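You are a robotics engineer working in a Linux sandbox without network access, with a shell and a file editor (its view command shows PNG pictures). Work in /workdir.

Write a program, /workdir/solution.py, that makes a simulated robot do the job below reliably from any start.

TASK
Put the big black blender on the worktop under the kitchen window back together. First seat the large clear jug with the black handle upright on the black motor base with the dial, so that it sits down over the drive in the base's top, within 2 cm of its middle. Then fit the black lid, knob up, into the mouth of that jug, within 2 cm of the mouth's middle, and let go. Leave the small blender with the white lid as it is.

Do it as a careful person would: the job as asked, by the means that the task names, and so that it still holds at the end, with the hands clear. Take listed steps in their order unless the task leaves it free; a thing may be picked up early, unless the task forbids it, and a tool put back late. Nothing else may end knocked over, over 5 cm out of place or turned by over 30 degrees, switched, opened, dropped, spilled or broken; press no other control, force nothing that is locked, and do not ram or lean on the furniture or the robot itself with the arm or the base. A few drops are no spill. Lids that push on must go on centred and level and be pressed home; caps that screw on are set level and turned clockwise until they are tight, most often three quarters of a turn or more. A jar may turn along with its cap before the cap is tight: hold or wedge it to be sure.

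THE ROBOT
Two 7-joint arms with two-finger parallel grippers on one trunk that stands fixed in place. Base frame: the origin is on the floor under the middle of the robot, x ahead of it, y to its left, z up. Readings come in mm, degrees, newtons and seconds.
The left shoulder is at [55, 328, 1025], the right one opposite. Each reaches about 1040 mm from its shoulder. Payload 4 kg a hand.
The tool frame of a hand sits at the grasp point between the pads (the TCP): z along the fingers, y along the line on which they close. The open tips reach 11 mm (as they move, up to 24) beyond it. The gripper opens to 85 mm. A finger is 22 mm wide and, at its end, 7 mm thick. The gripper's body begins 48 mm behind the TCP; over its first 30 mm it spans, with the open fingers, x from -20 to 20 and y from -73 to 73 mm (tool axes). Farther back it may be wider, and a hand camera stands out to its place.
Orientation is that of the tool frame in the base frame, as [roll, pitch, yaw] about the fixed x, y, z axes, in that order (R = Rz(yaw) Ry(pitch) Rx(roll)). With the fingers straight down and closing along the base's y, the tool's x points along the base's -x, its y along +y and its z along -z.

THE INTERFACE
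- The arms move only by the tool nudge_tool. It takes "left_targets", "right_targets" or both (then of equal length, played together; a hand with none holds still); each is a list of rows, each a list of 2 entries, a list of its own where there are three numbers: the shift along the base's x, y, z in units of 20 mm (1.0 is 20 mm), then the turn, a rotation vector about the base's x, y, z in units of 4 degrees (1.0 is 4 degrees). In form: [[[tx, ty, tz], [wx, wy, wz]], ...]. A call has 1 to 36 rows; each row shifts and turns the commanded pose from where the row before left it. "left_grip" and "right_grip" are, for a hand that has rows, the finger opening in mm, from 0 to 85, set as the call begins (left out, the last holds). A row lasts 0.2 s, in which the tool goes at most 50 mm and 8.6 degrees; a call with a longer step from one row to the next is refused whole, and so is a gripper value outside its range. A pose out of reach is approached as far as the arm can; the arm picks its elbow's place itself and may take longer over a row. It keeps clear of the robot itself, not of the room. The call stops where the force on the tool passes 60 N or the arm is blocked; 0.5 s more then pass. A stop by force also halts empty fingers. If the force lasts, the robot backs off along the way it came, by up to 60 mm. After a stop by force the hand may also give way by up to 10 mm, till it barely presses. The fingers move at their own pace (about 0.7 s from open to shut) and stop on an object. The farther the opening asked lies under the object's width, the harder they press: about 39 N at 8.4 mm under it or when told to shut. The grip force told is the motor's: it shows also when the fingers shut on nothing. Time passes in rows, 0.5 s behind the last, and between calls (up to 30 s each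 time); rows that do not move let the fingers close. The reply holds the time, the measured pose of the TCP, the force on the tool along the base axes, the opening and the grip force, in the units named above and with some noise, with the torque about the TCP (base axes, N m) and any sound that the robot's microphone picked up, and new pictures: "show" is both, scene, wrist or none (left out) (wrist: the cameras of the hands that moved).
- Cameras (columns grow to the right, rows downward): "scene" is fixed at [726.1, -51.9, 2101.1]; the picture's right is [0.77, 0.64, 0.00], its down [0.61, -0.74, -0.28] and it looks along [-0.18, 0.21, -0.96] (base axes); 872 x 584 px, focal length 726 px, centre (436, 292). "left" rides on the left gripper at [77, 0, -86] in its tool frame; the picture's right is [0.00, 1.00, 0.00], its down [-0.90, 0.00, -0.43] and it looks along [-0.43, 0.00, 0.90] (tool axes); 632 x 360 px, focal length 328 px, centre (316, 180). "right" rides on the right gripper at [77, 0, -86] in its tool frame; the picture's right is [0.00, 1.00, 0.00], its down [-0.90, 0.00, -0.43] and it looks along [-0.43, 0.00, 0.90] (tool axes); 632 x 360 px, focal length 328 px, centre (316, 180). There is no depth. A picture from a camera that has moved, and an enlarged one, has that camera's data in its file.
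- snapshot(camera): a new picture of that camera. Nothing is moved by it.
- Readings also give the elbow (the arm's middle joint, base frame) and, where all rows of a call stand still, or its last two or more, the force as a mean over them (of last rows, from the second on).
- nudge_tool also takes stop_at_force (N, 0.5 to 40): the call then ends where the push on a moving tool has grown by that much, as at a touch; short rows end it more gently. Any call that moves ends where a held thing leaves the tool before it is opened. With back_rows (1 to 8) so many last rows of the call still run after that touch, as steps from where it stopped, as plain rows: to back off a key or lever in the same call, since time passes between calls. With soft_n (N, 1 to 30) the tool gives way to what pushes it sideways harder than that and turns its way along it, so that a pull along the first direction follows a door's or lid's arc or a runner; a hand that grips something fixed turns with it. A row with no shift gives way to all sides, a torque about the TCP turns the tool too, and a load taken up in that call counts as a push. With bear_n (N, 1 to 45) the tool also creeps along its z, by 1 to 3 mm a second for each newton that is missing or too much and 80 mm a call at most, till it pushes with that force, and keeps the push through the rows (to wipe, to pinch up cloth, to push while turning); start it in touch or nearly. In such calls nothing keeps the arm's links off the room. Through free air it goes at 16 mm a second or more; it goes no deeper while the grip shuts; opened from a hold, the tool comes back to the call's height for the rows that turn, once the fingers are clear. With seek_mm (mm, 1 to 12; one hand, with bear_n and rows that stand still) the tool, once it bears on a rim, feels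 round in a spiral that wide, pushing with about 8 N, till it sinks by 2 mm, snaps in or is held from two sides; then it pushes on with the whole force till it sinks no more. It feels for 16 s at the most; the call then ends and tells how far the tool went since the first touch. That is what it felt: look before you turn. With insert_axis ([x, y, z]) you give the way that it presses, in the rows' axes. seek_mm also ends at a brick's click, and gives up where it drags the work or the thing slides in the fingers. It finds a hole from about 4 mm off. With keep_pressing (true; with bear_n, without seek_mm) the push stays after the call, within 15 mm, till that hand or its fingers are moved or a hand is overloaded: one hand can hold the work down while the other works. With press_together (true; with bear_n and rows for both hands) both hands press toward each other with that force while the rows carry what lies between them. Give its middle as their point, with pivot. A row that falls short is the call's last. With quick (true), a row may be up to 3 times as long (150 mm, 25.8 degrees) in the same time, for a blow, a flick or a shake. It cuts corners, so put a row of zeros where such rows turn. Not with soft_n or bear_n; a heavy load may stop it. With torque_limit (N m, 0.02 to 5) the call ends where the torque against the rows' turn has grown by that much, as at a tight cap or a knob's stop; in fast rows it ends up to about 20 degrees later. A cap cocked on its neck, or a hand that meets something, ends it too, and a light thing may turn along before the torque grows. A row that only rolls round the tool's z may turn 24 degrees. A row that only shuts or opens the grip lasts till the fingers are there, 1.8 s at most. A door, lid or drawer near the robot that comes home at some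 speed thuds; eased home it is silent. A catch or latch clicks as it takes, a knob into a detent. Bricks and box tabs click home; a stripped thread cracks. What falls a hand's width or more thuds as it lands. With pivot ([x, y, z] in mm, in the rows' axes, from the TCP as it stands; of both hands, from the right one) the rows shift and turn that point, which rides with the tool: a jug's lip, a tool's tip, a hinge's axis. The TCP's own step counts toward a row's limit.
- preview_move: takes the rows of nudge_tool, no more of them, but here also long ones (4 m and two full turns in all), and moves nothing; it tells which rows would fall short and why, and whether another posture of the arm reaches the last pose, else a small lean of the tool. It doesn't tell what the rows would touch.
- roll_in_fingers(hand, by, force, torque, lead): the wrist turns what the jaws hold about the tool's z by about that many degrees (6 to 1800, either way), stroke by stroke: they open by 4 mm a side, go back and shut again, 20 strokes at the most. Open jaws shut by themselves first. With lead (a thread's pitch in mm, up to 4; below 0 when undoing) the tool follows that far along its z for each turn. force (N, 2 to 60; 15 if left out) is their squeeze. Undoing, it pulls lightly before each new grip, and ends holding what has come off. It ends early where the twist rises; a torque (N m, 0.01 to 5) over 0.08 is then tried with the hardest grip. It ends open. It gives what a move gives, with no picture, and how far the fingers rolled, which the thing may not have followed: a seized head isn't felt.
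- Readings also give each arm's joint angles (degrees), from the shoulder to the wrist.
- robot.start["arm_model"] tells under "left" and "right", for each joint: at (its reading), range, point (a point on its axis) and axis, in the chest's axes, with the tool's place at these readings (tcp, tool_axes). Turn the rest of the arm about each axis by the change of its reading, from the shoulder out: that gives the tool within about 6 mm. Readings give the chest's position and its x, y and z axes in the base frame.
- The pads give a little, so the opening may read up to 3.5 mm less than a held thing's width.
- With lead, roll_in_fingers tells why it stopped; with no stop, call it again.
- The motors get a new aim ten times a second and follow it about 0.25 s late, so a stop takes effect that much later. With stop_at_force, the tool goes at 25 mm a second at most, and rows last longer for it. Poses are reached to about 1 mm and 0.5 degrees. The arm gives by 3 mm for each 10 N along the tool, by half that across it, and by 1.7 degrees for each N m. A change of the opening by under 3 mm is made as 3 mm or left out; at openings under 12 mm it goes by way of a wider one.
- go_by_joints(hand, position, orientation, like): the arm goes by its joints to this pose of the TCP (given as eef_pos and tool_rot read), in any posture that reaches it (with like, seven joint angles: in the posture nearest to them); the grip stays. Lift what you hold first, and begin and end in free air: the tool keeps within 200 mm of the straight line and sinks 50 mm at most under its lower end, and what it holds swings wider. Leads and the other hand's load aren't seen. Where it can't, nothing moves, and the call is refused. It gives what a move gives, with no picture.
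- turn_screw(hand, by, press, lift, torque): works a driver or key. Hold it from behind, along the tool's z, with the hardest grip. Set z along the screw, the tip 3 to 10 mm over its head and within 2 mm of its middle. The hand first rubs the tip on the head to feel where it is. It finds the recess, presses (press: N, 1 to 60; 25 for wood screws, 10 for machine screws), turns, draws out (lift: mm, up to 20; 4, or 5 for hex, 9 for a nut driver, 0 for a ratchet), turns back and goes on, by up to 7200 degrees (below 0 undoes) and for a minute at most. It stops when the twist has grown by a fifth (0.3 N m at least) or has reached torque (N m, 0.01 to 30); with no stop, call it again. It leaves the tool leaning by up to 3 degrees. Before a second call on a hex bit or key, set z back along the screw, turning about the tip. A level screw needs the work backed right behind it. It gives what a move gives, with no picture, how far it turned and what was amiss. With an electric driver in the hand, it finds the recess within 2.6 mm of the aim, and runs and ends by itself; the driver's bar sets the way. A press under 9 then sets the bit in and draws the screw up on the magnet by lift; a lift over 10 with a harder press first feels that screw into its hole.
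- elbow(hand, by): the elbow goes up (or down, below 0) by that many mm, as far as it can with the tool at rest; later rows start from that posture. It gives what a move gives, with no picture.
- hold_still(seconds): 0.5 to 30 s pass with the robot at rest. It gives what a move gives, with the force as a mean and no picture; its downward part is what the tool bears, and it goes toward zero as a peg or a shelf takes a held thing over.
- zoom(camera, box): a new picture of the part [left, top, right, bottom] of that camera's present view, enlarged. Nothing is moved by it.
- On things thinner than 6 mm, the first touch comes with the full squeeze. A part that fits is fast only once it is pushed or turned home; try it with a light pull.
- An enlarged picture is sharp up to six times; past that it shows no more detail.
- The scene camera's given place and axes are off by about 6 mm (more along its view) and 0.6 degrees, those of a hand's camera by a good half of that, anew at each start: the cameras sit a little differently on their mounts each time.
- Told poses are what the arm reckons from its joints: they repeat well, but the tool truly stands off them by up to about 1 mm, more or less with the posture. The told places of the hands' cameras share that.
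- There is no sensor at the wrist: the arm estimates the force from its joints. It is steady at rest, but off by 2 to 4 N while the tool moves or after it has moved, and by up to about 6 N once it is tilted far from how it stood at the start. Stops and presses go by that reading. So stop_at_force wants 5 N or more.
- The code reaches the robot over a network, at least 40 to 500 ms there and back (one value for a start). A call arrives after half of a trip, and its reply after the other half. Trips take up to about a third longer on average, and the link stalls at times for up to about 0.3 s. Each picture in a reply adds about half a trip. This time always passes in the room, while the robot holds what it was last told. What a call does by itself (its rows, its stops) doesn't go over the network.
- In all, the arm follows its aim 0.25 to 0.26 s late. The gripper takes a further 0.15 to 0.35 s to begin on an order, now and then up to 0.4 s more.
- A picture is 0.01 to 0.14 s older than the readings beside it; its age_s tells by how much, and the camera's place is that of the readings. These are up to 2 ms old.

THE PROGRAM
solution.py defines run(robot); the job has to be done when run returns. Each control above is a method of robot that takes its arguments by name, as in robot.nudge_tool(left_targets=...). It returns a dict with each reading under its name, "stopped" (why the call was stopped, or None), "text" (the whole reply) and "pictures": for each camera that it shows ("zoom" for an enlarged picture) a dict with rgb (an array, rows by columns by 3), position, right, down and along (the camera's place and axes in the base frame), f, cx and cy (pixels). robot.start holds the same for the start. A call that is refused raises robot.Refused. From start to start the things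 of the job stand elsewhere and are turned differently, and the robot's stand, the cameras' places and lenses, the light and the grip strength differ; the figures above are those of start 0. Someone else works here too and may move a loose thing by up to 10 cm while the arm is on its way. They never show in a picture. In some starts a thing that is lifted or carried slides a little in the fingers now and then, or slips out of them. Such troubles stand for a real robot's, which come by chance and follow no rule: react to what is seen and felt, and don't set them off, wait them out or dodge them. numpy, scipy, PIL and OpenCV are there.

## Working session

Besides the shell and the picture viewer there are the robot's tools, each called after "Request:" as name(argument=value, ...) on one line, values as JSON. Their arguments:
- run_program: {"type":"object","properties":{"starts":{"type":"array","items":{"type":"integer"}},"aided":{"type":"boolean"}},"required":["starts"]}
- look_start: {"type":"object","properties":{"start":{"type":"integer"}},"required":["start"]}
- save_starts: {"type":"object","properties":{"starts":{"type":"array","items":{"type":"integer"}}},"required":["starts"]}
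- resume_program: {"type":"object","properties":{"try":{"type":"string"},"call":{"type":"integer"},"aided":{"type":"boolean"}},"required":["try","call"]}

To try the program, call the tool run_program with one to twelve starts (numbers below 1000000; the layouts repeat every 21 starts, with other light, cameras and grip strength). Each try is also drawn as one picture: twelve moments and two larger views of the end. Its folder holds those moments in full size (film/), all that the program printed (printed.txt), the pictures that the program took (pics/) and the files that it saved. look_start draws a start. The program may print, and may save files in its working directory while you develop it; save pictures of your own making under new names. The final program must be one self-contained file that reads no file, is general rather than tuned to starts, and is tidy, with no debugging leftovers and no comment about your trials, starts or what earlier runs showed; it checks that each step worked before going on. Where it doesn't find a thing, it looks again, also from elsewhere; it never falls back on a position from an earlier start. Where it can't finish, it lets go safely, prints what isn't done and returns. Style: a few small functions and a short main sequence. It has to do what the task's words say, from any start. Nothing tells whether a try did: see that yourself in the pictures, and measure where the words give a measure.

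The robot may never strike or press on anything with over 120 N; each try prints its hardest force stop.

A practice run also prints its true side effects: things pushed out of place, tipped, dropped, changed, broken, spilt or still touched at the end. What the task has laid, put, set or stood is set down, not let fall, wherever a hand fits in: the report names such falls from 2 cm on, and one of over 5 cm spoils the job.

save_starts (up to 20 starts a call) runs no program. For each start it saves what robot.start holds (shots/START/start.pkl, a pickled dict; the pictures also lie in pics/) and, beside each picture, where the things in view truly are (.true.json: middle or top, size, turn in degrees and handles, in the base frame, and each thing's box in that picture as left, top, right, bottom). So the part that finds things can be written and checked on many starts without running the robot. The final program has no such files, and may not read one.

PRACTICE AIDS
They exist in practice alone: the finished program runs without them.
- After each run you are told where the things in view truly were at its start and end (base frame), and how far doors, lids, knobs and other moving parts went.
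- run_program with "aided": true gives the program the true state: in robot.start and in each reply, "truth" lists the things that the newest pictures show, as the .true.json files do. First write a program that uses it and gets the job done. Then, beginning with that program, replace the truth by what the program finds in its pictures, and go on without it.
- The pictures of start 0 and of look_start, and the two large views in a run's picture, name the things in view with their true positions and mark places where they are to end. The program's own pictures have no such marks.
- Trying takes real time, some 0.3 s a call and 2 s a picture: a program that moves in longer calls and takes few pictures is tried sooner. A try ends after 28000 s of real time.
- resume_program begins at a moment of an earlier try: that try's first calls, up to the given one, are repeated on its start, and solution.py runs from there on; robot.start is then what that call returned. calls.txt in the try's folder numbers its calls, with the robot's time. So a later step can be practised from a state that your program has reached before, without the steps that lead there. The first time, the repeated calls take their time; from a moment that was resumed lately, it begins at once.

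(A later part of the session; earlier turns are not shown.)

Request:
run_program(starts=[0,1,7,11,9,16], aided=true)

```text
start 0: the program ran to its end; ended at 228 s after 105 calls; force stops 0; side effects: none; picture: runs/020_start0/film.png
truly, at the start (base frame, mm): blender jug middle [513.0, 74.0, 1043.0], turned -90.0 degrees; jug blender base top [780.0, 425.0, 1080.0], turned -90.0 degrees; blender lid middle [529.0, 376.0, 946.0], turned -122.0 degrees; jug blender jug mouth top [513.0, 101.0, 1152.0], turned -90.0 degrees; dishwasher tablet middle [351.0, 572.0, 937.0], turned 1.0 degrees; dishwasher tablet dish middle [368.0, 586.0, 935.0], turned 0.0 degrees; jug blender paddle middle [513.0, 101.0, 943.0], turned to 0.0 degrees (shut 0.0, open 360.0); air fryer right start button middle [664.0, -170.0, 1189.0], slid to -0.0 (shut 0.0, open 2.0); blender cup middle [710.0, 250.0, 1138.0], turned -90.0 degrees; jug blender speed dial middle [678.0, 425.0, 985.0], turned to 0.0 degrees (shut 0.0, open 120.0); cup lid middle [710.0, 250.0, 1213.0], turned -90.0 degrees; personal blender middle [710.0, 250.0, 1004.0], turned -90.0 degrees; air fryer left start button middle [664.0, 80.0, 1189.0], slid to -0.0 (shut 0.0, open 2.0); air fryer heat dial middle [657.0, -45.0, 1189.0], turned to 0.0 degrees (shut 0.0, open 210.0); strawberry middle [576.0, 644.0, 944.0], turned -88.0 degrees; strawberry middle [617.0, 643.0, 944.0], turned -93.0 degrees
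truly, at the end (base frame, mm): blender jug middle [776.0, 399.0, 1198.0], turned -90.0 degrees; jug blender base top [780.0, 425.0, 1080.0], turned -90.0 degrees; blender lid middle [776.0, 427.0, 1328.0], turned 179.0 degrees; jug blender jug mouth top [776.0, 427.0, 1307.0], turned -90.0 degrees; cup lid middle [710.0, 250.0, 1213.0], turned -90.0 degrees; dishwasher tablet middle [351.0, 572.0, 937.0], turned 1.0 degrees
truly, parts that move: jug blender paddle turns from 0 (shut) to 360 (open) degrees: 0 at the start, -0.2 to 0 on the way, -0.2 at the end; air fryer right start button slides from 0 (shut) to 2 (open) mm: -0 at the start, -0 to -0 on the way, -0 at the end; jug blender speed dial turns from 0 (shut) to 120 (open) degrees: 0 at the start, 0 to 0 on the way, 0 at the end; air fryer left start button slides from 0 (shut) to 2 (open) mm: -0 at the start, -0 to -0 on the way, -0 at the end; air fryer heat dial turns from 0 (shut) to 210 (open) degrees: 0 at the start, 0 to 0 on the way, 0 at the end; air fryer right basket slides from 0 (shut) to 200 (open) mm: 0 at the start, 0 to 0 on the way, 0 at the end; personal blender paddle turns from 0 (shut) to 360 (open) degrees: 0 at the start, 0 to 0 on the way, 0 at the end; air fryer left basket slides from 0 (shut) to 200 (open) mm: 0 at the start, 0 to 0 on the way, 0 at the end
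Trying again: the jug is not where it was expected.
The jug is seated on its base and the lid is in its mouth.

start 1: the program ran to its end; ended at 186 s after 87 calls; force stops 0; side effects: none; picture: runs/020_start1/film.png
truly, at the start (base frame, mm): blender jug middle [564.0, 248.0, 1043.0], turned -90.0 degrees; jug blender base top [780.0, 475.0, 1080.0], turned -90.0 degrees; blender lid middle [591.0, 467.0, 946.0], turned -6.0 degrees; jug blender jug mouth top [564.0, 275.0, 1152.0], turned -90.0 degrees; jug blender paddle middle [564.0, 275.0, 943.0], turned to 0.0 degrees (shut 0.0, open 360.0); blender cup middle [710.0, 300.0, 1138.0], turned -90.0 degrees; dishwasher tablet middle [351.0, 622.0, 937.0], turned 1.0 degrees; cup lid middle [710.0, 300.0, 1213.0], turned -90.0 degrees; dishwasher tablet dish middle [368.0, 636.0, 935.0], turned 0.0 degrees; personal blender middle [710.0, 300.0, 1004.0], turned -90.0 degrees; jug blender speed dial middle [678.0, 475.0, 985.0], turned to 0.0 degrees (shut 0.0, open 120.0); paper towel roll middle [720.0, -550.0, 1073.0], turned -90.0 degrees; air fryer heat dial middle [657.0, 5.0, 1189.0], turned to 0.0 degrees (shut 0.0, open 210.0); paper towel stand middle [720.0, -550.0, 1082.0], turned -90.0 degrees; jug blender middle [780.0, 475.0, 1006.0], turned -90.0 degrees
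truly, at the end (base frame, mm): blender jug middle [778.0, 448.0, 1198.0], turned -89.0 degrees; jug blender base top [780.0, 475.0, 1080.0], turned -90.0 degrees; blender lid middle [777.0, 475.0, 1328.0], turned 0.0 degrees; jug blender jug mouth top [777.0, 475.0, 1307.0], turned -89.0 degrees; cup lid middle [710.0, 300.0, 1213.0], turned -90.0 degrees; blender cup middle [710.0, 300.0, 1138.0], turned -90.0 degrees
truly, parts that move: jug blender paddle turns from 0 (shut) to 360 (open) degrees: 0 at the start, 0 to 1.1 on the way, 1.1 at the end; jug blender speed dial turns from 0 (shut) to 120 (open) degrees: 0 at the start, 0 to 0 on the way, 0 at the end; air fryer heat dial turns from 0 (shut) to 210 (open) degrees: 0 at the start, 0 to 0 on the way, 0 at the end; air fryer left start button slides from 0 (shut) to 2 (open) mm: -0 at the start, -0 to -0 on the way, -0 at the end; personal blender paddle turns from 0 (shut) to 360 (open) degrees: 0 at the start, 0 to 0 on the way, 0 at the end; personal blender mix button slides from 0 (shut) to 2 (open) mm: -0 at the start, -0 to -0 on the way, -0 at the end; air fryer left basket slides from 0 (shut) to 200 (open) mm: 0 at the start, 0 to 0 on the way, 0 at the end; air fryer right basket slides from 0 (shut) to 200 (open) mm: 0 at the start, 0 to 0 on the way, 0 at the end
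The jug is seated on its base and the lid is in its mouth.

start 7: the program ran to its end; ended at 297 s after 146 calls; force stops 0; side effects: none; picture: runs/020_start7/film.png
truly, at the start (base frame, mm): blender jug middle [454.0, 132.0, 1043.0], turned -90.0 degrees; jug blender base top [680.0, 425.0, 1080.0], turned -90.0 degrees; blender lid middle [473.0, 445.0, 946.0], turned 68.0 degrees; jug blender jug mouth top [454.0, 159.0, 1152.0], turned -90.0 degrees; personal blender mix button middle [558.0, 250.0, 1000.0], slid to -0.0 (shut 0.0, open 2.0); blender cup middle [610.0, 250.0, 1138.0], turned -90.0 degrees; cup lid middle [610.0, 250.0, 1213.0], turned -90.0 degrees; jug blender speed dial middle [578.0, 425.0, 985.0], turned to 0.0 degrees (shut 0.0, open 120.0); jug blender paddle middle [454.0, 159.0, 943.0], turned to 0.0 degrees (shut 0.0, open 360.0); personal blender middle [610.0, 250.0, 1004.0], turned -90.0 degrees; air fryer left start button middle [564.0, 80.0, 1189.0], slid to -0.0 (shut 0.0, open 2.0); dishwasher tablet middle [251.0, 572.0, 937.0], turned 1.0 degrees; dishwasher tablet dish middle [268.0, 586.0, 935.0], turned 0.0 degrees; jug blender middle [680.0, 425.0, 1006.0], turned -90.0 degrees; air fryer heat dial middle [557.0, -45.0, 1189.0], turned to 0.0 degrees (shut 0.0, open 210.0); air fryer right basket middle [651.0, -141.0, 1002.0], slid to 0.0 (shut 0.0, open 200.0)
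truly, at the end (base frame, mm): blender jug middle [681.0, 399.0, 1198.0], turned -90.0 degrees; jug blender base top [680.0, 425.0, 1080.0], turned -90.0 degrees; blender lid middle [685.0, 426.0, 1328.0], turned 0.0 degrees; jug blender jug mouth top [681.0, 427.0, 1307.0], turned -90.0 degrees; cup lid middle [610.0, 250.0, 1213.0], turned -90.0 degrees; blender cup middle [610.0, 250.0, 1138.0], turned -90.0 degrees; air fryer left start button middle [564.0, 80.0, 1189.0], slid to -0.0 (shut 0.0, open 2.0); paper towel roll middle [620.0, -600.0, 1073.0], turned -90.0 degrees; personal blender mix button middle [558.0, 250.0, 1000.0], slid to -0.0 (shut 0.0, open 2.0); jug blender paddle middle [681.0, 427.0, 1098.0], turned to 0.4 degrees (shut 0.0, open 360.0); jug blender speed dial middle [578.0, 425.0, 985.0], turned to 0.0 degrees (shut 0.0, open 120.0); air fryer right start button middle [564.0, -170.0, 1189.0], slid to -0.0 (shut 0.0, open 2.0); corner bowl cupboard door middle [322.0, 624.0, 1701.0], turned to 0.0 degrees (shut 0.0, open 105.0); dishwasher tablet middle [251.0, 572.0, 937.0], turned 1.0 degrees
truly, parts that move: personal blender mix button slides from 0 (shut) to 2 (open) mm: -0 at the start, -0 to -0 on the way, -0 at the end; jug blender speed dial turns from 0 (shut) to 120 (open) degrees: 0 at the start, 0 to 0 on the way, 0 at the end; jug blender paddle turns from 0 (shut) to 360 (open) degrees: 0 at the start, 0 to 0.4 on the way, 0.4 at the end; air fryer left start button slides from 0 (shut) to 2 (open) mm: -0 at the start, -0 to -0 on the way, -0 at the end; air fryer heat dial turns from 0 (shut) to 210 (open) degrees: 0 at the start, 0 to 0 on the way, 0 at the end; air fryer right basket slides from 0 (shut) to 200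 (open) mm: 0 at the start, 0 to 0 on the way, 0 at the end; corner bowl cupboard door turns from 0 (shut) to 105 (open) degrees: 0 at the start, 0 to 0 on the way, 0 at the end; personal blender paddle turns from 0 (shut) to 360 (open) degrees: 0 at the start, 0 to 0 on the way, 0 at the end
Trying again: the lid had to be turned first.
Trying again: the left hand was stopped: stopped in row 7 (left hand): the held thing left the tool; the commanded pose is now the measured one.
Trying again: the left hand was stopped: stopped in row 4 (left hand): the held thing left the tool; the commanded pose is now the measured one.
The jug is seated on its base and the lid is in its mouth.

start 11: the program ran to its end; ended at 217 s after 89 calls; force stops 0; side effects: none; picture: runs/020_start11/film.png
truly, at the start (base frame, mm): blender jug middle [517.0, 31.0, 1043.0], turned -90.0 degrees; jug blender base top [730.0, 525.0, 1080.0], turned -90.0 degrees; blender lid middle [472.0, 504.0, 946.0], turned -166.0 degrees; jug blender jug mouth top [517.0, 58.0, 1152.0], turned -90.0 degrees; personal blender mix button middle [608.0, 350.0, 1000.0], slid to -0.0 (shut 0.0, open 2.0); blender cup middle [660.0, 350.0, 1138.0], turned -90.0 degrees; cup lid middle [660.0, 350.0, 1213.0], turned -90.0 degrees; personal blender middle [660.0, 350.0, 1004.0], turned -90.0 degrees; paper towel roll middle [670.0, -500.0, 1073.0], turned -90.0 degrees; jug blender speed dial middle [628.0, 525.0, 985.0], turned to 0.0 degrees (shut 0.0, open 120.0); jug blender paddle middle [517.0, 58.0, 943.0], turned to 0.0 degrees (shut 0.0, open 360.0); air fryer heat dial middle [607.0, 55.0, 1189.0], turned to 0.0 degrees (shut 0.0, open 210.0); paper towel stand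 middle [670.0, -500.0, 1082.0], turned -90.0 degrees; dishwasher tablet middle [301.0, 672.0, 937.0], turned 1.0 degrees; air fryer left basket middle [701.0, 151.0, 1002.0], slid to 0.0 (shut 0.0, open 200.0); dishwasher tablet dish middle [318.0, 686.0, 935.0], turned 0.0 degrees
truly, at the end (base frame, mm): blender jug middle [729.0, 501.0, 1198.0], turned -90.0 degrees; jug blender base top [730.0, 525.0, 1080.0], turned -90.0 degrees; blender lid middle [731.0, 527.0, 1328.0], turned 179.0 degrees; jug blender jug mouth top [729.0, 529.0, 1307.0], turned -90.0 degrees; cup lid middle [660.0, 350.0, 1213.0], turned -90.0 degrees; blender cup middle [660.0, 350.0, 1138.0], turned -90.0 degrees; paper towel roll middle [670.0, -500.0, 1073.0], turned -90.0 degrees; air fryer heat dial middle [607.0, 55.0, 1189.0], turned to 0.0 degrees (shut 0.0, open 210.0)
truly, parts that move: personal blender mix button slides from 0 (shut) to 2 (open) mm: -0 at the start, -0 to -0 on the way, -0 at the end; jug blender speed dial turns from 0 (shut) to 120 (open) degrees: 0 at the start, 0 to 0 on the way, 0 at the end; jug blender paddle turns from 0 (shut) to 360 (open) degrees: 0 at the start, -0.3 to 0 on the way, -0.3 at the end; air fryer heat dial turns from 0 (shut) to 210 (open) degrees: 0 at the start, 0 to 0 on the way, 0 at the end; air fryer left basket slides from 0 (shut) to 200 (open) mm: 0 at the start, 0 to 0 on the way, 0 at the end; air fryer left start button slides from 0 (shut) to 2 (open) mm: -0 at the start, -0 to -0 on the way, -0 at the end; personal blender paddle turns from 0 (shut) to 360 (open) degrees: 0 at the start, 0 to 0 on the way, 0 at the end; air fryer right start button slides from 0 (shut) to 2 (open) mm: -0 at the start, -0 to -0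 on the way, -0 at the end
The jug is seated on its base and the lid is in its mouth.

start 9: the program ran to its end; ended at 237 s after 101 calls; force stops 0; side effects: none; picture: runs/020_start9/film.png
truly, at the start (base frame, mm): blender jug middle [476.0, 42.0, 1043.0], turned -90.0 degrees; jug blender base top [730.0, 475.0, 1080.0], turned -90.0 degrees; blender lid middle [545.0, 466.0, 946.0], turned -96.0 degrees; jug blender jug mouth top [476.0, 69.0, 1152.0], turned -90.0 degrees; blender cup middle [660.0, 300.0, 1138.0], turned -90.0 degrees; personal blender paddle middle [660.0, 300.0, 1093.0], turned to 0.0 degrees (shut 0.0, open 360.0); cup lid middle [660.0, 300.0, 1213.0], turned -90.0 degrees; personal blender middle [660.0, 300.0, 1004.0], turned -90.0 degrees; jug blender speed dial middle [628.0, 475.0, 985.0], turned to 0.0 degrees (shut 0.0, open 120.0); jug blender paddle middle [476.0, 69.0, 943.0], turned to 0.0 degrees (shut 0.0, open 360.0); dishwasher tablet middle [301.0, 622.0, 937.0], turned 1.0 degrees; dishwasher tablet dish middle [318.0, 636.0, 935.0], turned 0.0 degrees; paper towel roll middle [670.0, -550.0, 1073.0], turned -90.0 degrees; jug blender middle [730.0, 475.0, 1006.0], turned -90.0 degrees; paper towel stand middle [670.0, -550.0, 1082.0], turned -90.0 degrees; air fryer heat dial middle [607.0, 5.0, 1189.0], turned to 0.0 degrees (shut 0.0, open 210.0)
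truly, at the end (base frame, mm): blender jug middle [725.0, 451.0, 1198.0], turned -93.0 degrees; jug blender base top [730.0, 475.0, 1080.0], turned -90.0 degrees; blender lid middle [723.0, 480.0, 1328.0], turned -93.0 degrees; jug blender jug mouth top [727.0, 479.0, 1307.0], turned -93.0 degrees; cup lid middle [659.0, 300.0, 1213.0], turned -90.0 degrees; blender cup middle [660.0, 300.0, 1138.0], turned -90.0 degrees; personal blender paddle middle [660.0, 300.0, 1093.0], turned to 0.0 degrees (shut 0.0, open 360.0); paper towel roll middle [670.0, -550.0, 1073.0], turned -90.0 degrees
truly, parts that move: personal blender paddle turns from 0 (shut) to 360 (open) degrees: 0 at the start, 0 to 0 on the way, 0 at the end; jug blender speed dial turns from 0 (shut) to 120 (open) degrees: 0 at the start, 0 to 0 on the way, 0 at the end; jug blender paddle turns from 0 (shut) to 360 (open) degrees: 0 at the start, -0.4 to 0.3 on the way, -0.4 at the end; air fryer heat dial turns from 0 (shut) to 210 (open) degrees: 0 at the start, 0 to 0 on the way, 0 at the end; air fryer right basket slides from 0 (shut) to 200 (open) mm: 0 at the start, 0 to 0 on the way, 0 at the end; air fryer left start button slides from 0 (shut) to 2 (open) mm: -0 at the start, -0 to -0 on the way, -0 at the end; personal blender mix button slides from 0 (shut) to 2 (open) mm: -0 at the start, -0 to -0 on the way, -0 at the end; air fryer right start button slides from 0 (shut) to 2 (open) mm: -0 at the start, -0 to -0 on the way, -0 at the end
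Trying again: the jug is not where it was expected.
The jug is seated on its base and the lid is in its mouth.

start 16: the program ran to its end; ended at 216 s after 111 calls; force stops 0; side effects: none; picture: runs/020_start16/film.png
truly, at the start (base frame, mm): blender jug middle [546.0, -105.0, 1043.0], turned -90.0 degrees; jug blender base top [780.0, 425.0, 1080.0], turned -90.0 degrees; blender lid middle [605.0, 440.0, 946.0], turned 92.0 degrees; jug blender jug mouth top [546.0, -78.0, 1152.0], turned -90.0 degrees; dishwasher tablet middle [351.0, 572.0, 937.0], turned 1.0 degrees; dishwasher tablet dish middle [368.0, 586.0, 935.0], turned 0.0 degrees; air fryer right start button middle [664.0, -170.0, 1189.0], slid to -0.0 (shut 0.0, open 2.0); blender cup middle [710.0, 250.0, 1138.0], turned -90.0 degrees; jug blender speed dial middle [678.0, 425.0, 985.0], turned to 0.0 degrees (shut 0.0, open 120.0); cup lid middle [710.0, 250.0, 1213.0], turned -90.0 degrees; jug blender paddle middle [546.0, -78.0, 943.0], turned to 0.0 degrees (shut 0.0, open 360.0); personal blender middle [710.0, 250.0, 1004.0], turned -90.0 degrees; air fryer left start button middle [664.0, 80.0, 1189.0], slid to -0.0 (shut 0.0, open 2.0); air fryer heat dial middle [657.0, -45.0, 1189.0], turned to 0.0 degrees (shut 0.0, open 210.0); strawberry middle [576.0, 644.0, 944.0], turned -88.0 degrees; strawberry middle [617.0, 643.0, 944.0], turned -93.0 degrees
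truly, at the end (base frame, mm): blender jug middle [780.0, 399.0, 1198.0], turned -90.0 degrees; jug blender base top [780.0, 425.0, 1080.0], turned -90.0 degrees; blender lid middle [782.0, 427.0, 1328.0], turned 91.0 degrees; jug blender jug mouth top [780.0, 426.0, 1307.0], turned -90.0 degrees; cup lid middle [710.0, 250.0, 1213.0], turned -90.0 degrees; dishwasher tablet middle [351.0, 572.0, 937.0], turned 1.0 degrees
truly, parts that move: air fryer right start button slides from 0 (shut) to 2 (open) mm: -0 at the start, -0 to -0 on the way, -0 at the end; jug blender speed dial turns from 0 (shut) to 120 (open) degrees: 0 at the start, 0 to 0.7 on the way, 0.5 at the end; jug blender paddle turns from 0 (shut) to 360 (open) degrees: 0 at the start, 0 to 0 on the way, -0 at the end; air fryer left start button slides from 0 (shut) to 2 (open) mm: -0 at the start, -0 to -0 on the way, -0 at the end; air fryer heat dial turns from 0 (shut) to 210 (open) degrees: 0 at the start, 0 to 0 on the way, 0 at the end; air fryer right basket slides from 0 (shut) to 200 (open) mm: 0 at the start, 0 to 0 on the way, 0 at the end; air fryer left basket slides from 0 (shut) to 200 (open) mm: 0 at the start, 0 to 0 on the way, 0 at the end; kitchen top drawer slides from 0 (shut) to 390 (open) mm: 0 at the start, 0 to 0 on the way, 0 at the end
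Trying again: the lid is not securely in the fingers.
The jug is seated on its base and the lid is in its mouth.
```

```bash
cd /workdir && for s in 16 9; do echo "=== $s"; grep -v '^m ' runs/020_start$s/out.txt | sed 's/  */ /g' | cut -c1-150; done
```

```text
=== 16
calib [ 3.3 -0.1 -0.5 0.1 -0. -0.2] sup 0.93
calib [-1.1 2.7 9.3 0.1 -0. -0.3] sup 0.91
see 2 search motor base sup 0.90 true [ 780 425 1080] y-90 t0 err [-1.1 -0.6 -0. ] y0.0 t0.0
see 3 search jug sup 0.80 true [546 -78 925] y-90 t0 err [-0.1 -1.4 0. ] y0.1 t0.0
see 4 close_in jug sup 0.85 true [546 -78 925] y-90 t0 err [-0. -1. -0.3] y-0.3 t0.1
see 5 close_in jug sup 0.88 true [546 -78 925] y-90 t0 err [-0.3 -1.2 -0.4] y-0.2 t0.1
see 6 close_in jug sup 0.88 true [546 -78 925] y-90 t0 err [ 1.5 -1.2 -0.8] y-0.9 t0.2
see 7 close_in jug sup 0.88 true [546 -78 925] y-90 t0 err [-0.3 -3. -0.8] y-1.1 t0.2
see 8 place_jug motor base sup 0.73 true [ 780 425 1080] y-90 t0 err [-1. 0.2 0.5] y0.2 t0.1
see 9 watch_jug jug sup 0.98 true [ 800 380 1149] y-89 t2 err [4.4 1.6 0.6] y1.6 t2.1
see 10 watch_jug jug sup 0.90 true [ 785 384 1115] y-92 t0 err [ 1.8 0.6 -0.2] y-0.3 t0.3
see 11 watch_jug jug sup 0.90 true [ 777 390 1098] y-89 t0 err [ 1.3 -0.5 -1. ] y-3.4 t0.6
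see 12 watch_jug jug sup 0.92 true [ 778 426 1095] y-86 t1 err [0.3 0.3 1. ] y0.1 t1.7
see 13 watch_jug jug sup 0.91 true [ 778 424 1094] y-90 t1 err [-0.3 0.4 1.5] y1.1 t0.3
see 14 watch_jug jug sup 0.94 true [ 780 424 1093] y-91 t1 err [-0.5 0.6 1.1] y0.9 t0.2
see 15 watch_jug jug sup 0.84 true [ 781 426 1081] y-91 t0 err [-0.5 0.9 0.8] y0.4 t1.0
see 16 watch_jug jug sup 0.81 true [ 780 426 1080] y-90 t0 err [0.6 0.4 1.1] y-0.1 t0.7
see 17 watch_jug jug sup 0.83 true [ 780 426 1080] y-90 t0 err [0.5 0.7 1.2] y0.4 t0.8
see 18 run jug sup 0.70 true [ 780 426 1080] y-90 t0 err [ 0.4 -1.8 -0. ] y0.4 t0.0
see 19 search lid sup 0.98 true [605 440 925] y92 t0 err [-0.9 -0.5 0. ] y0.0 t0.0
see 20 close_in lid sup 0.98 true [605 440 925] y92 t0 err [ 1. -1.5 0.1] y-0.2 t0.0
see 21 close_in lid sup 0.98 true [605 440 925] y92 t0 err [ 1.5 -1.7 0.2] y0.4 t0.0
see 22 close_in lid sup 0.99 true [605 440 925] y92 t0 err [ 1.3 -2. 0.6] y0.1 t0.0
see 23 watch_lid sup 0.85 true [606 439 950] y92 t0 err [ 0.8 -1.2 1.1] y-0.2 t0.4 slid [ 0.8 0.2 -0.4 -0.3 -0. -0.3]
see 24 watch_lid sup 0.30 true [ 599 437 1134] y94 t16 err [7.9 5.6 2.5] y0.9 t3.8 slid [ 4.1 -0.1 4.4 2.2 -3.4 -2.6]
## Trying again: the lid is not securely in the fingers.
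see 25 search lid sup 1.00 true [528 390 925] y120 t0 err [-1.3 -0.4 0. ] y0.2 t0.0
see 26 close_in lid sup 1.00 true [528 390 925] y120 t0 err [ 0.6 -1.5 0.2] y-0.3 t0.0
see 27 close_in lid sup 1.00 true [528 390 925] y120 t0 err [ 1.3 -0.9 0.2] y0.2 t0.0
see 28 close_in lid sup 1.00 true [528 390 925] y120 t0 err [ 1.1 -1.3 0.8] y-0.2 t0.0
see 29 watch_lid sup 1.00 true [528 390 950] y120 t0 err [ 1.1 -1.3 0.6] y-0.4 t0.6 slid [ 0.1 0.2 -0.2 -0.5 -0.1 -0.4]
see 30 watch_lid sup 0.99 true [ 527 390 1134] y120 t0 err [ 0.6 -0.8 1.3] y0.1 t0.3 slid [ 0.1 0.1 -0.3 0.2 -0.1 0.2]
see 31 watch_lid sup 1.00 true [ 531 378 1334] y91 t0 err [0.1 0.1 1.3] y-0.6 t0.6 slid [-0.1 -0. 0.4 -0.3 0.2 -0.2]
see 32 watch_lid sup 1.00 true [ 777 385 1333] y91 t1 err [-0. -0.7 1.9] y-0.6 t0.3 slid [-0.2 -0. 0. -0.1 0.1 0.2]
see 33 watch_lid sup 1.00 true [ 777 387 1329] y91 t1 err [-0. -1.4 2. ] y-0.6 t0.3 slid [ 0.1 0. 0. -0. 0. 0. ]
see 34 watch_lid sup 0.98 true [ 777 391 1318] y91 t6 err [-0.1 -0.7 2.5] y-0.5 t6.1 slid [ 0.3 0.2 -0.4 0.2 -0.2 -0. ]
see 35 place_lid lid sup 0.93 true [ 782 427 1307] y91 t0 err [ 1. -0. 0.9] y0.1 t0.3
## The jug is seated on its base and the lid is in its mouth.
=== 9
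calib [ 1.7 -3.6 -4.2 0.1 0.1 0. ] sup 0.92
calib [ 1.7 2.2 2.9 0. 0. -0. ] sup 0.83
see 2 search motor base sup 0.77 true [ 730 475 1080] y-90 t0 err [ 0.1 -1.2 -0. ] y-0.2 t0.0
see 3 search jug sup 0.66 true [476 69 925] y-90 t0 err [ 1.2 -1.5 0. ] y-0.0 t0.0
see 4 close_in jug sup 0.79 true [476 69 925] y-90 t0 err [ 0.6 -1.3 -0.2] y-0.7 t0.1
see 5 close_in jug sup 0.20 true [475 134 925] y-97 t0 err [ 4.2 -67.3 -0.2] y7.1 t0.1
## Trying again: the jug is not where it was expected.
see 6 search jug sup 0.71 true [475 134 925] y-97 t0 err [ 0.5 -1.3 0. ] y-0.0 t0.0
see 7 close_in jug sup 0.84 true [475 134 925] y-97 t0 err [ 0. -1.2 -0.2] y-0.1 t0.1
see 8 close_in jug sup 0.85 true [475 134 925] y-97 t0 err [ 0.5 -0.9 -0.6] y0.1 t0.1
see 9 close_in jug sup 0.84 true [475 134 925] y-97 t0 err [ 2.3 -1.2 -0.7] y-1.1 t0.2
see 10 close_in jug sup 0.88 true [475 134 925] y-97 t0 err [ 1.1 -1.7 -1. ] y-1.0 t0.2
see 11 place_jug motor base sup 0.70 true [ 730 475 1080] y-90 t0 err [-1. -0.9 2.3] y-0.0 t0.1
see 12 watch_jug jug sup 0.70 true [ 761 404 1145] y-103 t8 err [ 7.7 22.4 -1. ] y12.2 t7.8
see 13 watch_jug jug sup 0.89 true [ 734 411 1116] y-102 t1 err [ 2.3 -1.9 2.6] y1.2 t1.8
see 14 watch_jug jug sup 0.90 true [ 728 440 1096] y-91 t1 err [ 2.9 -1. 1.2] y-1.6 t0.5
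see 15 watch_jug jug sup 0.93 true [ 727 475 1096] y-88 t0 err [1.3 0.8 2.9] y0.6 t1.7
see 16 watch_jug jug sup 0.93 true [ 728 474 1093] y-91 t1 err [ 2. -0.9 2.9] y1.2 t0.4
see 17 watch_jug jug sup 0.81 true [ 732 477 1081] y-90 t0 err [ 0.6 -1.1 2. ] y-0.2 t1.2
see 18 watch_jug jug sup 0.81 true [ 731 479 1080] y-90 t0 err [ 0.7 -0.8 2.8] y0.2 t1.1
see 19 watch_jug jug sup 0.83 true [ 727 479 1080] y-93 t0 err [ 0.6 -0.7 2.9] y1.5 t1.3
see 20 run jug sup 0.72 true [ 727 479 1080] y-93 t0 err [-0.3 -1.1 -0.1] y0.9 t0.0
see 21 search lid sup 0.96 true [545 466 925] y-96 t0 err [ 0.2 -1.6 0. ] y0.0 t0.0
see 22 close_in lid sup 0.91 true [545 466 925] y-96 t0 err [ 0.7 -0.8 0.1] y0.1 t0.0
see 23 close_in lid sup 1.00 true [545 466 925] y-96 t0 err [ 0.6 -0.9 0.2] y-0.1 t0.0
see 24 close_in lid sup 0.99 true [545 466 925] y-96 t0 err [ 0.9 -0.7 0.2] y0.2 t0.0
see 25 watch_lid sup 0.99 true [546 465 949] y-96 t0 err [ 0.3 -0.2 1.1] y-0.2 t0.8 slid [ 0.4 0.2 -0.2 -0.7 -0.1 -0.5]
see 26 watch_lid sup 0.86 true [ 545 463 1135] y-97 t3 err [-0.2 -1.5 -0. ] y0.8 t3.4 slid [-2.3 0.6 -1.5 -1.3 1.2 -2.6]
see 27 watch_lid sup 1.00 true [ 474 443 1335] y-92 t0 err [ 1.1 -0.6 -0.2] y-0.1 t0.3 slid [ 0.1 0.1 0.8 -0.3 -0. 0.2]
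see 28 watch_lid sup 0.67 true [ 716 434 1334] y-93 t3 err [ 1.4 -2.3 -0.7] y-2.7 t4.0 slid [-5.3 0.9 -5.9 -4.3 2.9 -0.7]
see 29 watch_lid sup 0.96 true [ 719 441 1329] y-89 t2 err [ 1.6 -0.7 -0.6] y-0.0 t1.3 slid [-2.3 -0.3 1.6 2.5 -1.8 -1.8]
see 30 watch_lid sup 0.98 true [ 721 445 1321] y-92 t6 err [ 1.5 -0.6 -0.9] y0.6 t5.7 slid [-0. -0. 0.4 0.5 -0.2 0.1]
see 31 place_lid lid sup 0.88 true [ 723 480 1307] y-93 t0 err [ 1.2 0.5 -0.4] y0.8 t0.3
## The jug is seated on its base and the lid is in its mouth.
```

```bash
cd /workdir && grep '^m ' runs/020_start16/out.txt | sed 's/  */ /g' | cut -c1-130
```

```text
m 4 l get_ready [ 270 335 1260] [ 71 -20 40 77 14 117 154] F [0 0 0] w85 
m 17 r get_ready [ 270 -336 1260] [ -99 20 -131 75 17 117 154] F [-1 0 0] w85 
m 26 l find [ 330 381 1330] [ 3 -40 10 102 -1 60 8] F [ 0 -2 -1] w85 
m 30 l find [ 340 130 1319] [-14 -30 -34 90 -5 67 -16] F [ 0 -1 0] w85 
m 42 l close_in [ 424 -189 1222] [82 38 0 58 72 90 8] F [-1 1 1] w36 
m 44 l close_in [ 460 -177 1146] [ 83 41 5 79 84 82 -16] F [-1 -2 1] w36 
m 47 l close_in [ 504 -171 1136] [ 80 45 9 84 93 78 -27] F [ 0 -1 1] w36 
m 51 l close_in [ 549 -167 1136] [ 76 46 10 82 96 74 -27] F [ 0 -2 1] w36 
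m 55 l carry [ 550 -167 1161] [ 76 44 10 81 95 73 -24] F [ 0 -1 -6] w19 
m 57 l carry [ 542 -166 1327] [76 34 8 66 90 72 3] F [ 1 -1 -6] w20 
m 62 l carry [ 544 299 1398] [ 59 -21 25 114 106 42 4] F [ 1 -2 -4] w20 
m 65 l carry [ 804 298 1397] [ 32 19 35 80 143 7 -51] F [ 0 -2 -5] w20 
m 66 l carry [ 804 299 1362] [ 26 19 27 85 154 14 -60] F [ 0 -2 -4] w20 
m 71 r place_jug [ 328 50 1150] [-21 -23 -82 138 -38 -30 6] F [-1 1 4] w0 
m 76 r place_jug [ 624 382 1098] [-102 -68 -135 61 -55 -30 9] F [-1 1 3] w0 
m 82 l seat_jug [ 786 296 1325] [ 19 17 17 94 164 22 -66] F [ 1 -2 -5] w20 
m 85 l seat_jug [ 782 302 1307] [ 22 18 20 96 159 25 -62] F [ 0 -2 -5] w20 
m 88 l seat_jug [ 786 336 1303] [ 21 19 22 96 160 26 -64] F [ 1 -2 -6] w20 
m 91 l seat_jug [ 786 337 1304] [ 13 18 15 96 171 23 -72] F [ 0 -1 -7] w20 
m 93 l seat_jug [ 784 338 1304] [ 9 17 10 96 173 24 -72] F [ 0 -2 -5] w20 
m 96 l seat_jug [ 784 337 1290] [ 6 18 6 98 172 28 -70] F [-1 -1 -2] w20 STOP stopped in row 9 (left hand): the force on the tool 
m 104 l place_jug [ 733 334 1290] [ 8 12 6 107 166 31 -66] F [ 0 -1 -1] w36 
m 108 r place_jug [ 329 51 1149] [ -52 -3 -129 139 -56 -52 31] F [0 1 2] w0 
m 114 r place_jug [ 280 -480 1280] [ 4 -51 30 113 -5 53 31] F [-2 1 0] w0 
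m 116 l run [ 683 329 1329] [ 11 4 6 110 159 26 -58] F [ 1 -2 0] w85 
m 121 l view_from_front [ 632 315 1370] [ 25 11 -4 70 63 71 -71] F [-1 -1 0] w85 
m 123 l withdraw [ 598 291 1388] [ 29 9 -6 69 65 78 -72] F [0 0 0] w85 
m 127 l withdraw [ 330 380 1330] [ 44 -44 8 102 38 72 -31] F [ 0 -1 0] w85 
m 130 l find [ 330 380 1330] [ 4 -40 10 102 0 60 7] F [-2 -1 0] w85 
m 137 l take_lid [ 603 437 1184] [-109 -30 -92 104 25 22 -62] F [-1 0 0] w60 
m 138 l close_in [ 568 406 1054] [-108 -46 -93 121 17 5 -70] F [0 0 0] w60 
m 141 l close_in [604 437 992] [-121 -54 -102 121 14 -6 -72] F [0 1 1] w60 
m 144 l close_in [605 436 964] [-122 -58 -104 121 11 -8 -74] F [ 0 0 -1] w60 
m 149 l take_lid [605 436 989] [-121 -54 -103 120 12 -5 -72] F [1 0 1] w36 
m 152 l carry [ 602 438 1172] [-110 -31 -92 104 23 21 -62] F [-2 0 -1] w36 
m 156 l withdraw [ 573 409 1190] [-99 -30 -86 106 26 27 -64] F [1 0 1] w60 
m 158 l withdraw [ 573 409 1300] [-95 -22 -84 88 26 44 -54] F [ 0 0 -1] w60 
m 160 l withdraw [ 330 380 1330] [ -4 -39 9 102 -6 61 14] F [-1 -1 0] w85 
m 162 l find [ 330 380 1329] [ 4 -40 10 102 0 60 8] F [ 0 -1 0] w85 
m 169 l take_lid [ 526 386 1184] [-107 -51 -82 89 4 59 -64] F [0 1 1] w60 
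m 171 l close_in [ 511 343 1054] [-103 -63 -89 100 -3 52 -74] F [0 0 0] w60 
m 173 l close_in [528 386 991] [-109 -67 -94 105 -7 41 -75] F [0 1 2] w60 
m 175 l close_in [528 386 964] [-110 -70 -97 106 -7 39 -78] F [0 1 0] w60 
m 180 l take_lid [528 386 989] [-110 -67 -95 105 -5 41 -76] F [1 2 0] w36 
m 183 l carry [ 527 387 1173] [-108 -52 -83 90 4 58 -65] F [0 1 0] w36 
m 187 l carry [ 529 376 1374] [-83 -25 -68 79 14 55 -41] F [ 0 0 -1] w36 
m 191 l carry [ 775 382 1374] [-152 -42 -112 27 -9 70 -35] F [ 0 1 -2] w36 
m 193 l insert_lid [ 775 384 1369] [-151 -42 -111 29 -8 69 -35] F [0 0 0] w36 
m 195 l insert_lid [ 776 391 1358] [-159 -42 -116 20 -14 78 -35] F [ 0 -1 -1] w36 
m 199 l insert_lid [ 776 418 1356] [-159 -41 -115 25 -14 73 -33] F [0 1 1] w36 
m 200 l insert_lid [ 782 428 1354] [-160 -42 -115 24 -15 72 -32] F [0 1 0] w36 
m 202 l insert_lid [ 779 424 1349] [-151 -41 -110 38 -11 60 -32] F [ 0 1 -1] w36 
m 204 l insert_lid [ 779 425 1347] [-150 -41 -110 39 -10 59 -32] F [1 0 0] w36 STOP stopped in row 6 (left hand): the force on the
m 208 l place_lid [ 746 394 1368] [-143 -38 -106 41 -8 62 -33] F [0 0 0] w50 
m 209 l view_from_front [ 632 314 1369] [-104 -30 -88 70 6 50 -39] F [ 0 -1 1] w50 
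m 212 l withdraw [ 598 288 1387] [-97 -30 -83 68 7 56 -40] F [0 0 0] w50 
m 215 l withdraw [ 330 380 1329] [ -6 -39 10 102 -10 61 18] F [ 0 -2 -1] w85 
```

```bash
cd /workdir && for s in 7 0; do echo "=== $s"; grep -v '^m ' runs/020_start$s/out.txt | sed 's/  */ /g' | cut -c1-130; done; grep '^m ' runs/020_start7/out.txt | sed 's/  */ /g' | cut -c1-110 | sed -n 26,80p
```

```text
=== 7
calib [ 0.4 0.1 0.5 -0. -0.1 0.1] sup 1.00
calib [-2.1 -1.2 5.1 0. -0.1 -0.1] sup 0.85
see 2 search motor base sup 0.87 true [ 680 425 1080] y-90 t0 err [ 2.3 -0.2 0.1] y0.0 t0.0
see 3 search jug sup 0.64 true [454 159 925] y-90 t0 err [ 2.4 -0.3 -0. ] y-1.1 t0.0
see 4 close_in jug sup 0.84 true [454 159 925] y-90 t0 err [ 1.9 0. -0.3] y-0.4 t0.1
see 5 close_in jug sup 0.90 true [454 159 925] y-90 t0 err [ 0.6 0. -0.1] y0.1 t0.1
see 6 close_in jug sup 0.91 true [454 159 925] y-90 t0 err [ 0. -0.1 -0.1] y0.5 t0.1
see 7 close_in jug sup 0.87 true [454 159 925] y-90 t0 err [-0.1 -1. -0.6] y-0.3 t0.2
see 8 place_jug motor base sup 0.71 true [ 680 425 1080] y-90 t0 err [-0.2 0.8 2.4] y0.2 t0.2
see 9 watch_jug jug sup 0.96 true [ 706 378 1148] y-95 t2 err [5.1 2.1 2.3] y3.9 t2.1
see 10 watch_jug jug sup 0.85 true [ 688 383 1114] y-94 t0 err [0.3 0.4 2.5] y0.1 t0.9
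see 11 watch_jug jug sup 0.86 true [ 677 390 1095] y-90 t1 err [ 2.8 -0.8 1.3] y-3.2 t1.2
see 12 watch_jug jug sup 0.94 true [ 678 424 1096] y-87 t0 err [0.9 3. 2.6] y0.7 t1.6
see 13 watch_jug jug sup 0.94 true [ 679 425 1094] y-90 t1 err [0.9 1. 2.8] y0.9 t0.4
see 14 watch_jug jug sup 0.82 true [ 680 426 1081] y-90 t1 err [1.2 1.6 2.7] y-0.3 t0.6
see 15 watch_jug jug sup 0.85 true [ 680 424 1080] y-88 t0 err [1.8 0.9 2.1] y-2.4 t0.8
see 16 watch_jug jug sup 0.84 true [ 680 424 1080] y-88 t0 err [1.3 0.8 2.1] y-2.2 t0.6
see 17 run jug sup 0.67 true [ 680 424 1080] y-88 t0 err [ 5.7 0.2 -0.1] y-2.1 t0.0
see 18 search lid sup 1.00 true [473 445 925] y68 t0 err [ 1.6 -0.5 -0. ] y-0.0 t0.0
see 19 close_in lid sup 0.99 true [473 445 925] y68 t0 err [-0.2 0.2 -0.2] y0.1 t0.0
see 20 close_in lid sup 1.00 true [473 445 925] y68 t0 err [-0.5 -0.3 -0.5] y0.0 t0.0
see 21 close_in lid sup 1.00 true [473 445 925] y68 t0 err [-0.5 -0.1 -0.9] y0.0 t0.0
## Trying again: the lid had to be turned first.
see 22 search lid sup 1.00 true [476 445 925] y25 t0 err [ 1.7 -0.6 0. ] y-0.1 t0.0
see 23 close_in lid sup 1.00 true [476 445 925] y25 t0 err [ 0. -0.5 -0. ] y-0.2 t0.0
see 24 close_in lid sup 1.00 true [476 445 925] y25 t0 err [-0.3 -0.8 -0. ] y-0.3 t0.0
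see 25 close_in lid sup 1.00 true [476 445 925] y25 t0 err [-0.2 -0.7 -0.5] y-0.0 t0.0
see 26 watch_lid sup 1.00 true [477 445 950] y25 t0 err [-1. -0.2 -1.1] y-0.6 t0.7 slid [-0.2 0.2 0.7 -0.7 -0. -0.3]
!! heard: thud
## Trying again: the left hand was stopped: stopped in row 7 (left hand): the held thing left the tool; the commanded pose is now 
see 27 search lid sup 1.00 true [477 443 925] y21 t0 err [ 1.9 -0.6 0. ] y-0.4 t0.0
see 28 close_in lid sup 1.00 true [477 443 925] y21 t0 err [ 0.3 -0.3 -0. ] y-0.2 t0.0
see 29 close_in lid sup 1.00 true [477 443 925] y21 t0 err [-0. -1. -0.] y-0.2 t0.0
see 30 close_in lid sup 1.00 true [477 443 925] y21 t0 err [-0.1 -0.6 -0.5] y-0.1 t0.0
## Trying again: the left hand was stopped: stopped in row 4 (left hand): the held thing left the tool; the commanded pose is now 
see 31 search lid sup 1.00 true [477 442 925] y18 t0 err [ 0.9 -0.8 0. ] y0.3 t0.0
see 32 close_in lid sup 1.00 true [477 442 925] y18 t0 err [-0.4 -0.4 -0. ] y0.3 t0.0
see 33 close_in lid sup 1.00 true [477 442 925] y18 t0 err [-0.8 -0.6 -0. ] y0.3 t0.0
see 34 close_in lid sup 1.00 true [477 442 925] y18 t0 err [-0.8 -0.5 -0.5] y0.3 t0.0
see 35 watch_lid sup 1.00 true [476 442 950] y18 t0 err [ 0.2 -0.3 -0.6] y0.3 t0.0 slid [ 0.2 0.1 0.5 -0. 0. 0.1]
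see 36 watch_lid sup 0.99 true [ 478 441 1135] y18 t0 err [ 0.1 -0.5 -0.9] y0.1 t0.3 slid [-0.2 0. 0.2 -0.1 0.2 0.2]
see 37 watch_lid sup 1.00 true [ 436 381 1336] y0 t0 err [-0.3 -1.5 -0.3] y-0.2 t0.1 slid [-0.1 0. -0.5 0.2 0.1 -0.1]
see 38 watch_lid sup 1.00 true [ 679 385 1335] y-2 t4 err [ 0.6 -1. -1.2] y-0.0 t3.8 slid [-0.7 -0.3 -0.3 -0.3 -1.9 3.8]
see 39 watch_lid sup 1.00 true [ 681 387 1333] y0 t0 err [ 0. -1.1 -1.4] y-0.2 t0.3 slid [ 0.1 0. -0.3 0.1 0. 0.1]
see 40 watch_lid sup 0.99 true [ 682 391 1321] y-1 t7 err [ 0.8 -0.9 -1.7] y0.1 t7.4 slid [ 0.4 0.1 1.1 -0.2 -2.3 0.7]
see 41 place_lid lid sup 0.89 true [ 685 426 1307] y0 t0 err [1.1 0.1 0.4] y0.4 t0.4
## The jug is seated on its base and the lid is in its mouth.
=== 0
calib [-1.9 -1.7 1.1 0.1 -0. -0.1] sup 0.95
calib [ 2.9 -1.2 0.2 -0. -0.2 -0.5] sup 0.85
see 2 search motor base sup 0.80 true [ 780 425 1080] y-90 t0 err [-0.9 -0.8 -0. ] y0.2 t0.0
see 3 search jug sup 0.49 true [513 101 925] y-90 t0 err [-0.3 -0. -0. ] y-0.7 t0.0
see 4 search jug sup 0.61 true [513 101 925] y-90 t0 err [-0.2 -0.6 -0. ] y0.2 t0.0
see 5 close_in jug sup 0.89 true [513 101 925] y-90 t0 err [ 0.4 -0.1 -0.2] y-0.5 t0.1
see 6 close_in jug sup 0.35 true [517 45 925] y-87 t0 err [ 1.8 44.8 -0.2] y-10.1 t0.1
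## Trying again: the jug is not where it was expected.
see 7 search jug sup 0.47 true [517 45 925] y-87 t0 err [-1.4 -0.2 -0. ] y0.5 t0.0
see 8 search jug sup 0.41 true [517 45 925] y-87 t0 err [-18.8 -2.5 0. ] y10.1 t0.0
see 9 search jug sup 0.65 true [517 45 925] y-87 t0 err [-1.5 0.1 -0. ] y0.2 t0.0
see 10 close_in jug sup 0.87 true [517 45 925] y-87 t0 err [-0.3 -0.1 -0.1] y0.5 t0.1
see 11 close_in jug sup 0.86 true [517 45 925] y-87 t0 err [-0.4 -0.3 -0. ] y0.7 t0.1
see 12 close_in jug sup 0.93 true [517 45 925] y-87 t0 err [-3.1 0.4 -0.1] y2.7 t0.1
see 13 close_in jug sup 0.87 true [517 45 925] y-87 t0 err [-1.7 -0.5 -0.4] y0.9 t0.1
see 14 place_jug motor base sup 0.75 true [ 780 425 1080] y-90 t0 err [ 0.1 -0.7 0.4] y-0.1 t0.1
see 15 watch_jug jug sup 0.92 true [ 803 374 1147] y-92 t2 err [ 4.4 1.6 -1.1] y7.8 t2.1
see 16 watch_jug jug sup 0.79 true [ 786 383 1115] y-99 t1 err [ 0.5 -0.3 1.1] y0.6 t1.9
see 17 watch_jug jug sup 0.81 true [ 781 390 1096] y-90 t0 err [ 1.6 0.2 -0.1] y-0.1 t0.7
see 18 watch_jug jug sup 0.94 true [ 776 425 1094] y-90 t0 err [ 3.2 -1.1 0.8] y0.3 t1.0
see 19 watch_jug jug sup 0.83 true [ 776 425 1081] y-90 t0 err [-0.4 0.3 0.5] y0.5 t0.7
see 20 watch_jug jug sup 0.84 true [ 776 426 1080] y-90 t0 err [ 1.9 -0.2 0.8] y0.3 t0.1
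see 21 watch_jug jug sup 0.84 true [ 776 427 1080] y-90 t0 err [ 1.3 -1.3 0.6] y-0.9 t0.1
see 22 run jug sup 0.59 true [ 776 427 1080] y-90 t0 err [-0.1 -0.5 0. ] y-0.5 t0.0
see 23 search lid sup 1.00 true [529 376 925] y-122 t0 err [-1. -0.4 -0. ] y1.1 t0.0
see 24 close_in lid sup 0.89 true [529 376 925] y-122 t0 err [-0.1 -0.8 -0.1] y0.6 t0.0
see 25 close_in lid sup 1.00 true [529 376 925] y-122 t0 err [-0.4 -0.5 -0.1] y0.4 t0.0
see 26 close_in lid sup 1.00 true [529 376 925] y-122 t0 err [-0.3 -0.3 -0.5] y0.6 t0.0
see 27 watch_lid sup 1.00 true [529 376 950] y-121 t0 err [-0.2 0.1 -1.2] y-0.3 t0.3 slid [ 0.1 -0. 0.5 0.2 -0.2 0.1]
see 28 watch_lid sup 0.99 true [ 529 374 1135] y-120 t2 err [-0.4 0.7 -0.5] y0.5 t1.9 slid [-0.5 0.3 0.3 0.5 -0.4 -2.2]
see 29 watch_lid sup 0.98 true [ 525 384 1335] y179 t1 err [-0.5 -0.7 0.2] y0.6 t0.4 slid [-0.5 -0.1 -1.2 0.1 0.3 0.2]
see 30 watch_lid sup 1.00 true [ 772 387 1335] y-179 t3 err [-0.1 -0.5 -0.5] y-0.0 t3.0 slid [-0.1 0.1 1.2 0.4 -2.5 -2.3]
see 31 watch_lid sup 1.00 true [ 772 389 1332] y179 t1 err [-0.3 -0.1 -1.2] y0.4 t0.3 slid [-0.2 -0.1 0. -0.1 0.1 -0.1]
see 32 watch_lid sup 0.99 true [ 772 392 1321] y179 t6 err [-0.1 0.1 -0.9] y0.3 t5.7 slid [ 0. 0. 0.2 -0.2 -0.2 -0.1]
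see 33 place_lid lid sup 0.90 true [ 776 427 1307] y179 t0 err [ 0.6 0.7 -0.4] y0.5 t0.1
## The jug is seated on its base and the lid is in its mouth.
m 125 l withdraw [ 498 291 1388] [ -40 12 -101 80 81 99 -81] F [0 1 1] w85 
m 128 l withdraw [ 330 380 1330] [ -93 47 -174 102 64 100 -55] F [2 0 3] w85 
m 138 l find [ 330 380 1330] [ 3 -40 9 102 0 60 7] F [1 0 2] w85 
m 146 l take_lid [ 475 442 1187] [-123 -30 -98 77 7 81 -68] F [0 1 2] w60 
m 147 l close_in [ 472 409 1076] [-118 -36 -101 93 4 67 -76] F [0 1 2] w60 
m 150 l close_in [473 442 995] [-125 -40 -106 103 0 53 -76] F [1 0 1] w60 
m 153 l close_in [473 442 967] [-126 -42 -107 105 -2 49 -76] F [1 0 2] w60 
m 157 l take_lid [473 441 992] [-125 -41 -105 103 -1 53 -76] F [ 1 2 -2] w36 
m 161 l put_back [472 443 983] [-117 -19 -104 127 17 16 -52] F [0 0 0] w36 
m 163 l put_back [473 442 967] [-120 -21 -107 129 16 12 -52] F [-1 1 4] w36 STOP stopped in row 9 (left hand):
m 167 l put_back [ 444 416 1013] [-91 -18 -84 127 19 24 -56] F [2 0 0] w60 
m 170 l withdraw [ 424 396 1047] [-69 -19 -66 125 18 34 -56] F [2 0 2] w60 
m 173 l withdraw [ 423 396 1300] [-54 -16 -46 80 12 78 -36] F [0 1 1] w60 
m 175 l withdraw [ 331 380 1330] [ -8 -39 9 102 -11 61 19] F [1 2 2] w85 
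m 177 l find [ 331 380 1330] [ 3 -40 9 102 -1 60 8] F [1 1 2] w85 
m 184 l take_lid [ 477 441 1184] [-98 -40 -76 102 10 48 -59] F [0 0 2] w60 
m 186 l close_in [ 459 402 1059] [-97 -51 -84 117 4 37 -69] F [0 1 2] w60 
m 188 l close_in [475 442 993] [-108 -55 -93 122 0 23 -70] F [1 0 2] w60 
m 191 l close_in [475 442 964] [-110 -58 -97 124 -3 20 -71] F [2 0 3] w60 
m 196 l take_lid [475 442 990] [-108 -56 -93 122 -1 23 -70] F [2 1 0] w36 
m 199 l carry [ 476 441 1130] [-100 -44 -79 109 7 42 -62] F [1 1 0] w0 STOP stopped in row 7 (left hand): the 
m 203 l withdraw [ 461 405 1153] [-94 -44 -76 106 7 50 -62] F [1 2 1] w36 
m 204 l withdraw [ 460 406 1301] [-94 -36 -70 82 11 69 -52] F [1 1 1] w36 
m 207 l withdraw [ 330 380 1330] [ 2 -40 10 102 -2 60 9] F [3 0 3] w85 
m 209 l find [ 330 380 1330] [ 2 -40 10 102 -2 60 9] F [2 1 1] w85 
m 216 l take_lid [ 478 441 1184] [-95 -39 -73 104 10 45 -57] F [1 0 1] w60 
m 218 l close_in [ 457 401 1060] [-94 -50 -82 120 2 33 -65] F [1 1 1] w60 
m 220 l close_in [476 440 992] [-107 -54 -92 125 -2 18 -66] F [2 0 2] w60 
m 223 l close_in [476 439 965] [-108 -57 -96 127 -4 14 -67] F [2 1 2] w60 
m 228 l take_lid [476 439 989] [-107 -54 -93 126 -3 17 -66] F [ 1 -1 0] w0 STOP stopped in row 4 (left hand): 
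m 232 l withdraw [ 457 405 1012] [-98 -54 -87 124 -2 26 -66] F [0 0 1] w36 
m 234 l withdraw [ 457 405 1299] [-88 -35 -65 86 10 64 -49] F [0 0 0] w36 
m 237 l withdraw [ 330 379 1330] [ 0 -40 10 102 -3 60 10] F [1 0 2] w85 
m 239 l find [ 329 380 1330] [ 0 -40 10 102 -3 60 10] F [1 0 1] w85 
m 246 l take_lid [ 478 439 1184] [-93 -38 -71 106 8 42 -53] F [ 0 -1 1] w60 
m 248 l close_in [ 453 402 1060] [-92 -50 -80 122 1 30 -61] F [1 0 3] w60 
m 250 l close_in [475 438 992] [-106 -53 -92 127 -4 15 -62] F [ 1 -1 2] w60 
m 253 l close_in [475 440 964] [-108 -56 -96 129 -6 10 -64] F [1 0 1] w60 
m 257 l take_lid [475 440 989] [-106 -54 -92 128 -5 14 -62] F [ 2 -1 -1] w36 
m 261 l carry [ 476 438 1174] [-93 -40 -71 108 7 40 -53] F [ 1 0 -1] w36 
m 264 l carry [ 434 379 1375] [-60 -28 -44 83 10 64 -33] F [2 0 0] w36 
m 269 l carry [ 679 383 1374] [-134 -31 -104 48 -5 66 -31] F [ 1 0 -1] w36 
m 272 l insert_lid [ 680 385 1371] [-131 -32 -101 52 -4 62 -36] F [0 1 0] w36 
m 274 l insert_lid [ 682 391 1360] [-137 -31 -104 48 -8 68 -34] F [1 1 3] w36 
m 278 l insert_lid [ 681 419 1359] [-137 -30 -105 53 -6 62 -35] F [ 1 -1 1] w36 
m 280 l insert_lid [ 687 427 1356] [-139 -30 -106 53 -7 61 -33] F [-1 -1 2] w36 
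m 282 l insert_lid [ 685 424 1351] [-131 -31 -100 61 -2 52 -36] F [1 1 2] w36 
m 284 l insert_lid [ 684 424 1346] [-128 -31 -98 64 -2 49 -37] F [2 2 8] w36 
m 288 l place_lid [ 650 392 1362] [-120 -30 -93 64 1 54 -39] F [1 0 2] w50 
m 290 l view_from_front [ 536 314 1370] [-76 -28 -66 82 12 51 -41] F [2 0 3] w50 
m 293 l withdraw [ 502 291 1387] [-70 -30 -62 80 12 57 -40] F [2 1 2] w50 
m 296 l withdraw [ 330 379 1330] [ 0 -40 9 102 -4 60 11] F [1 0 3] w85 
```

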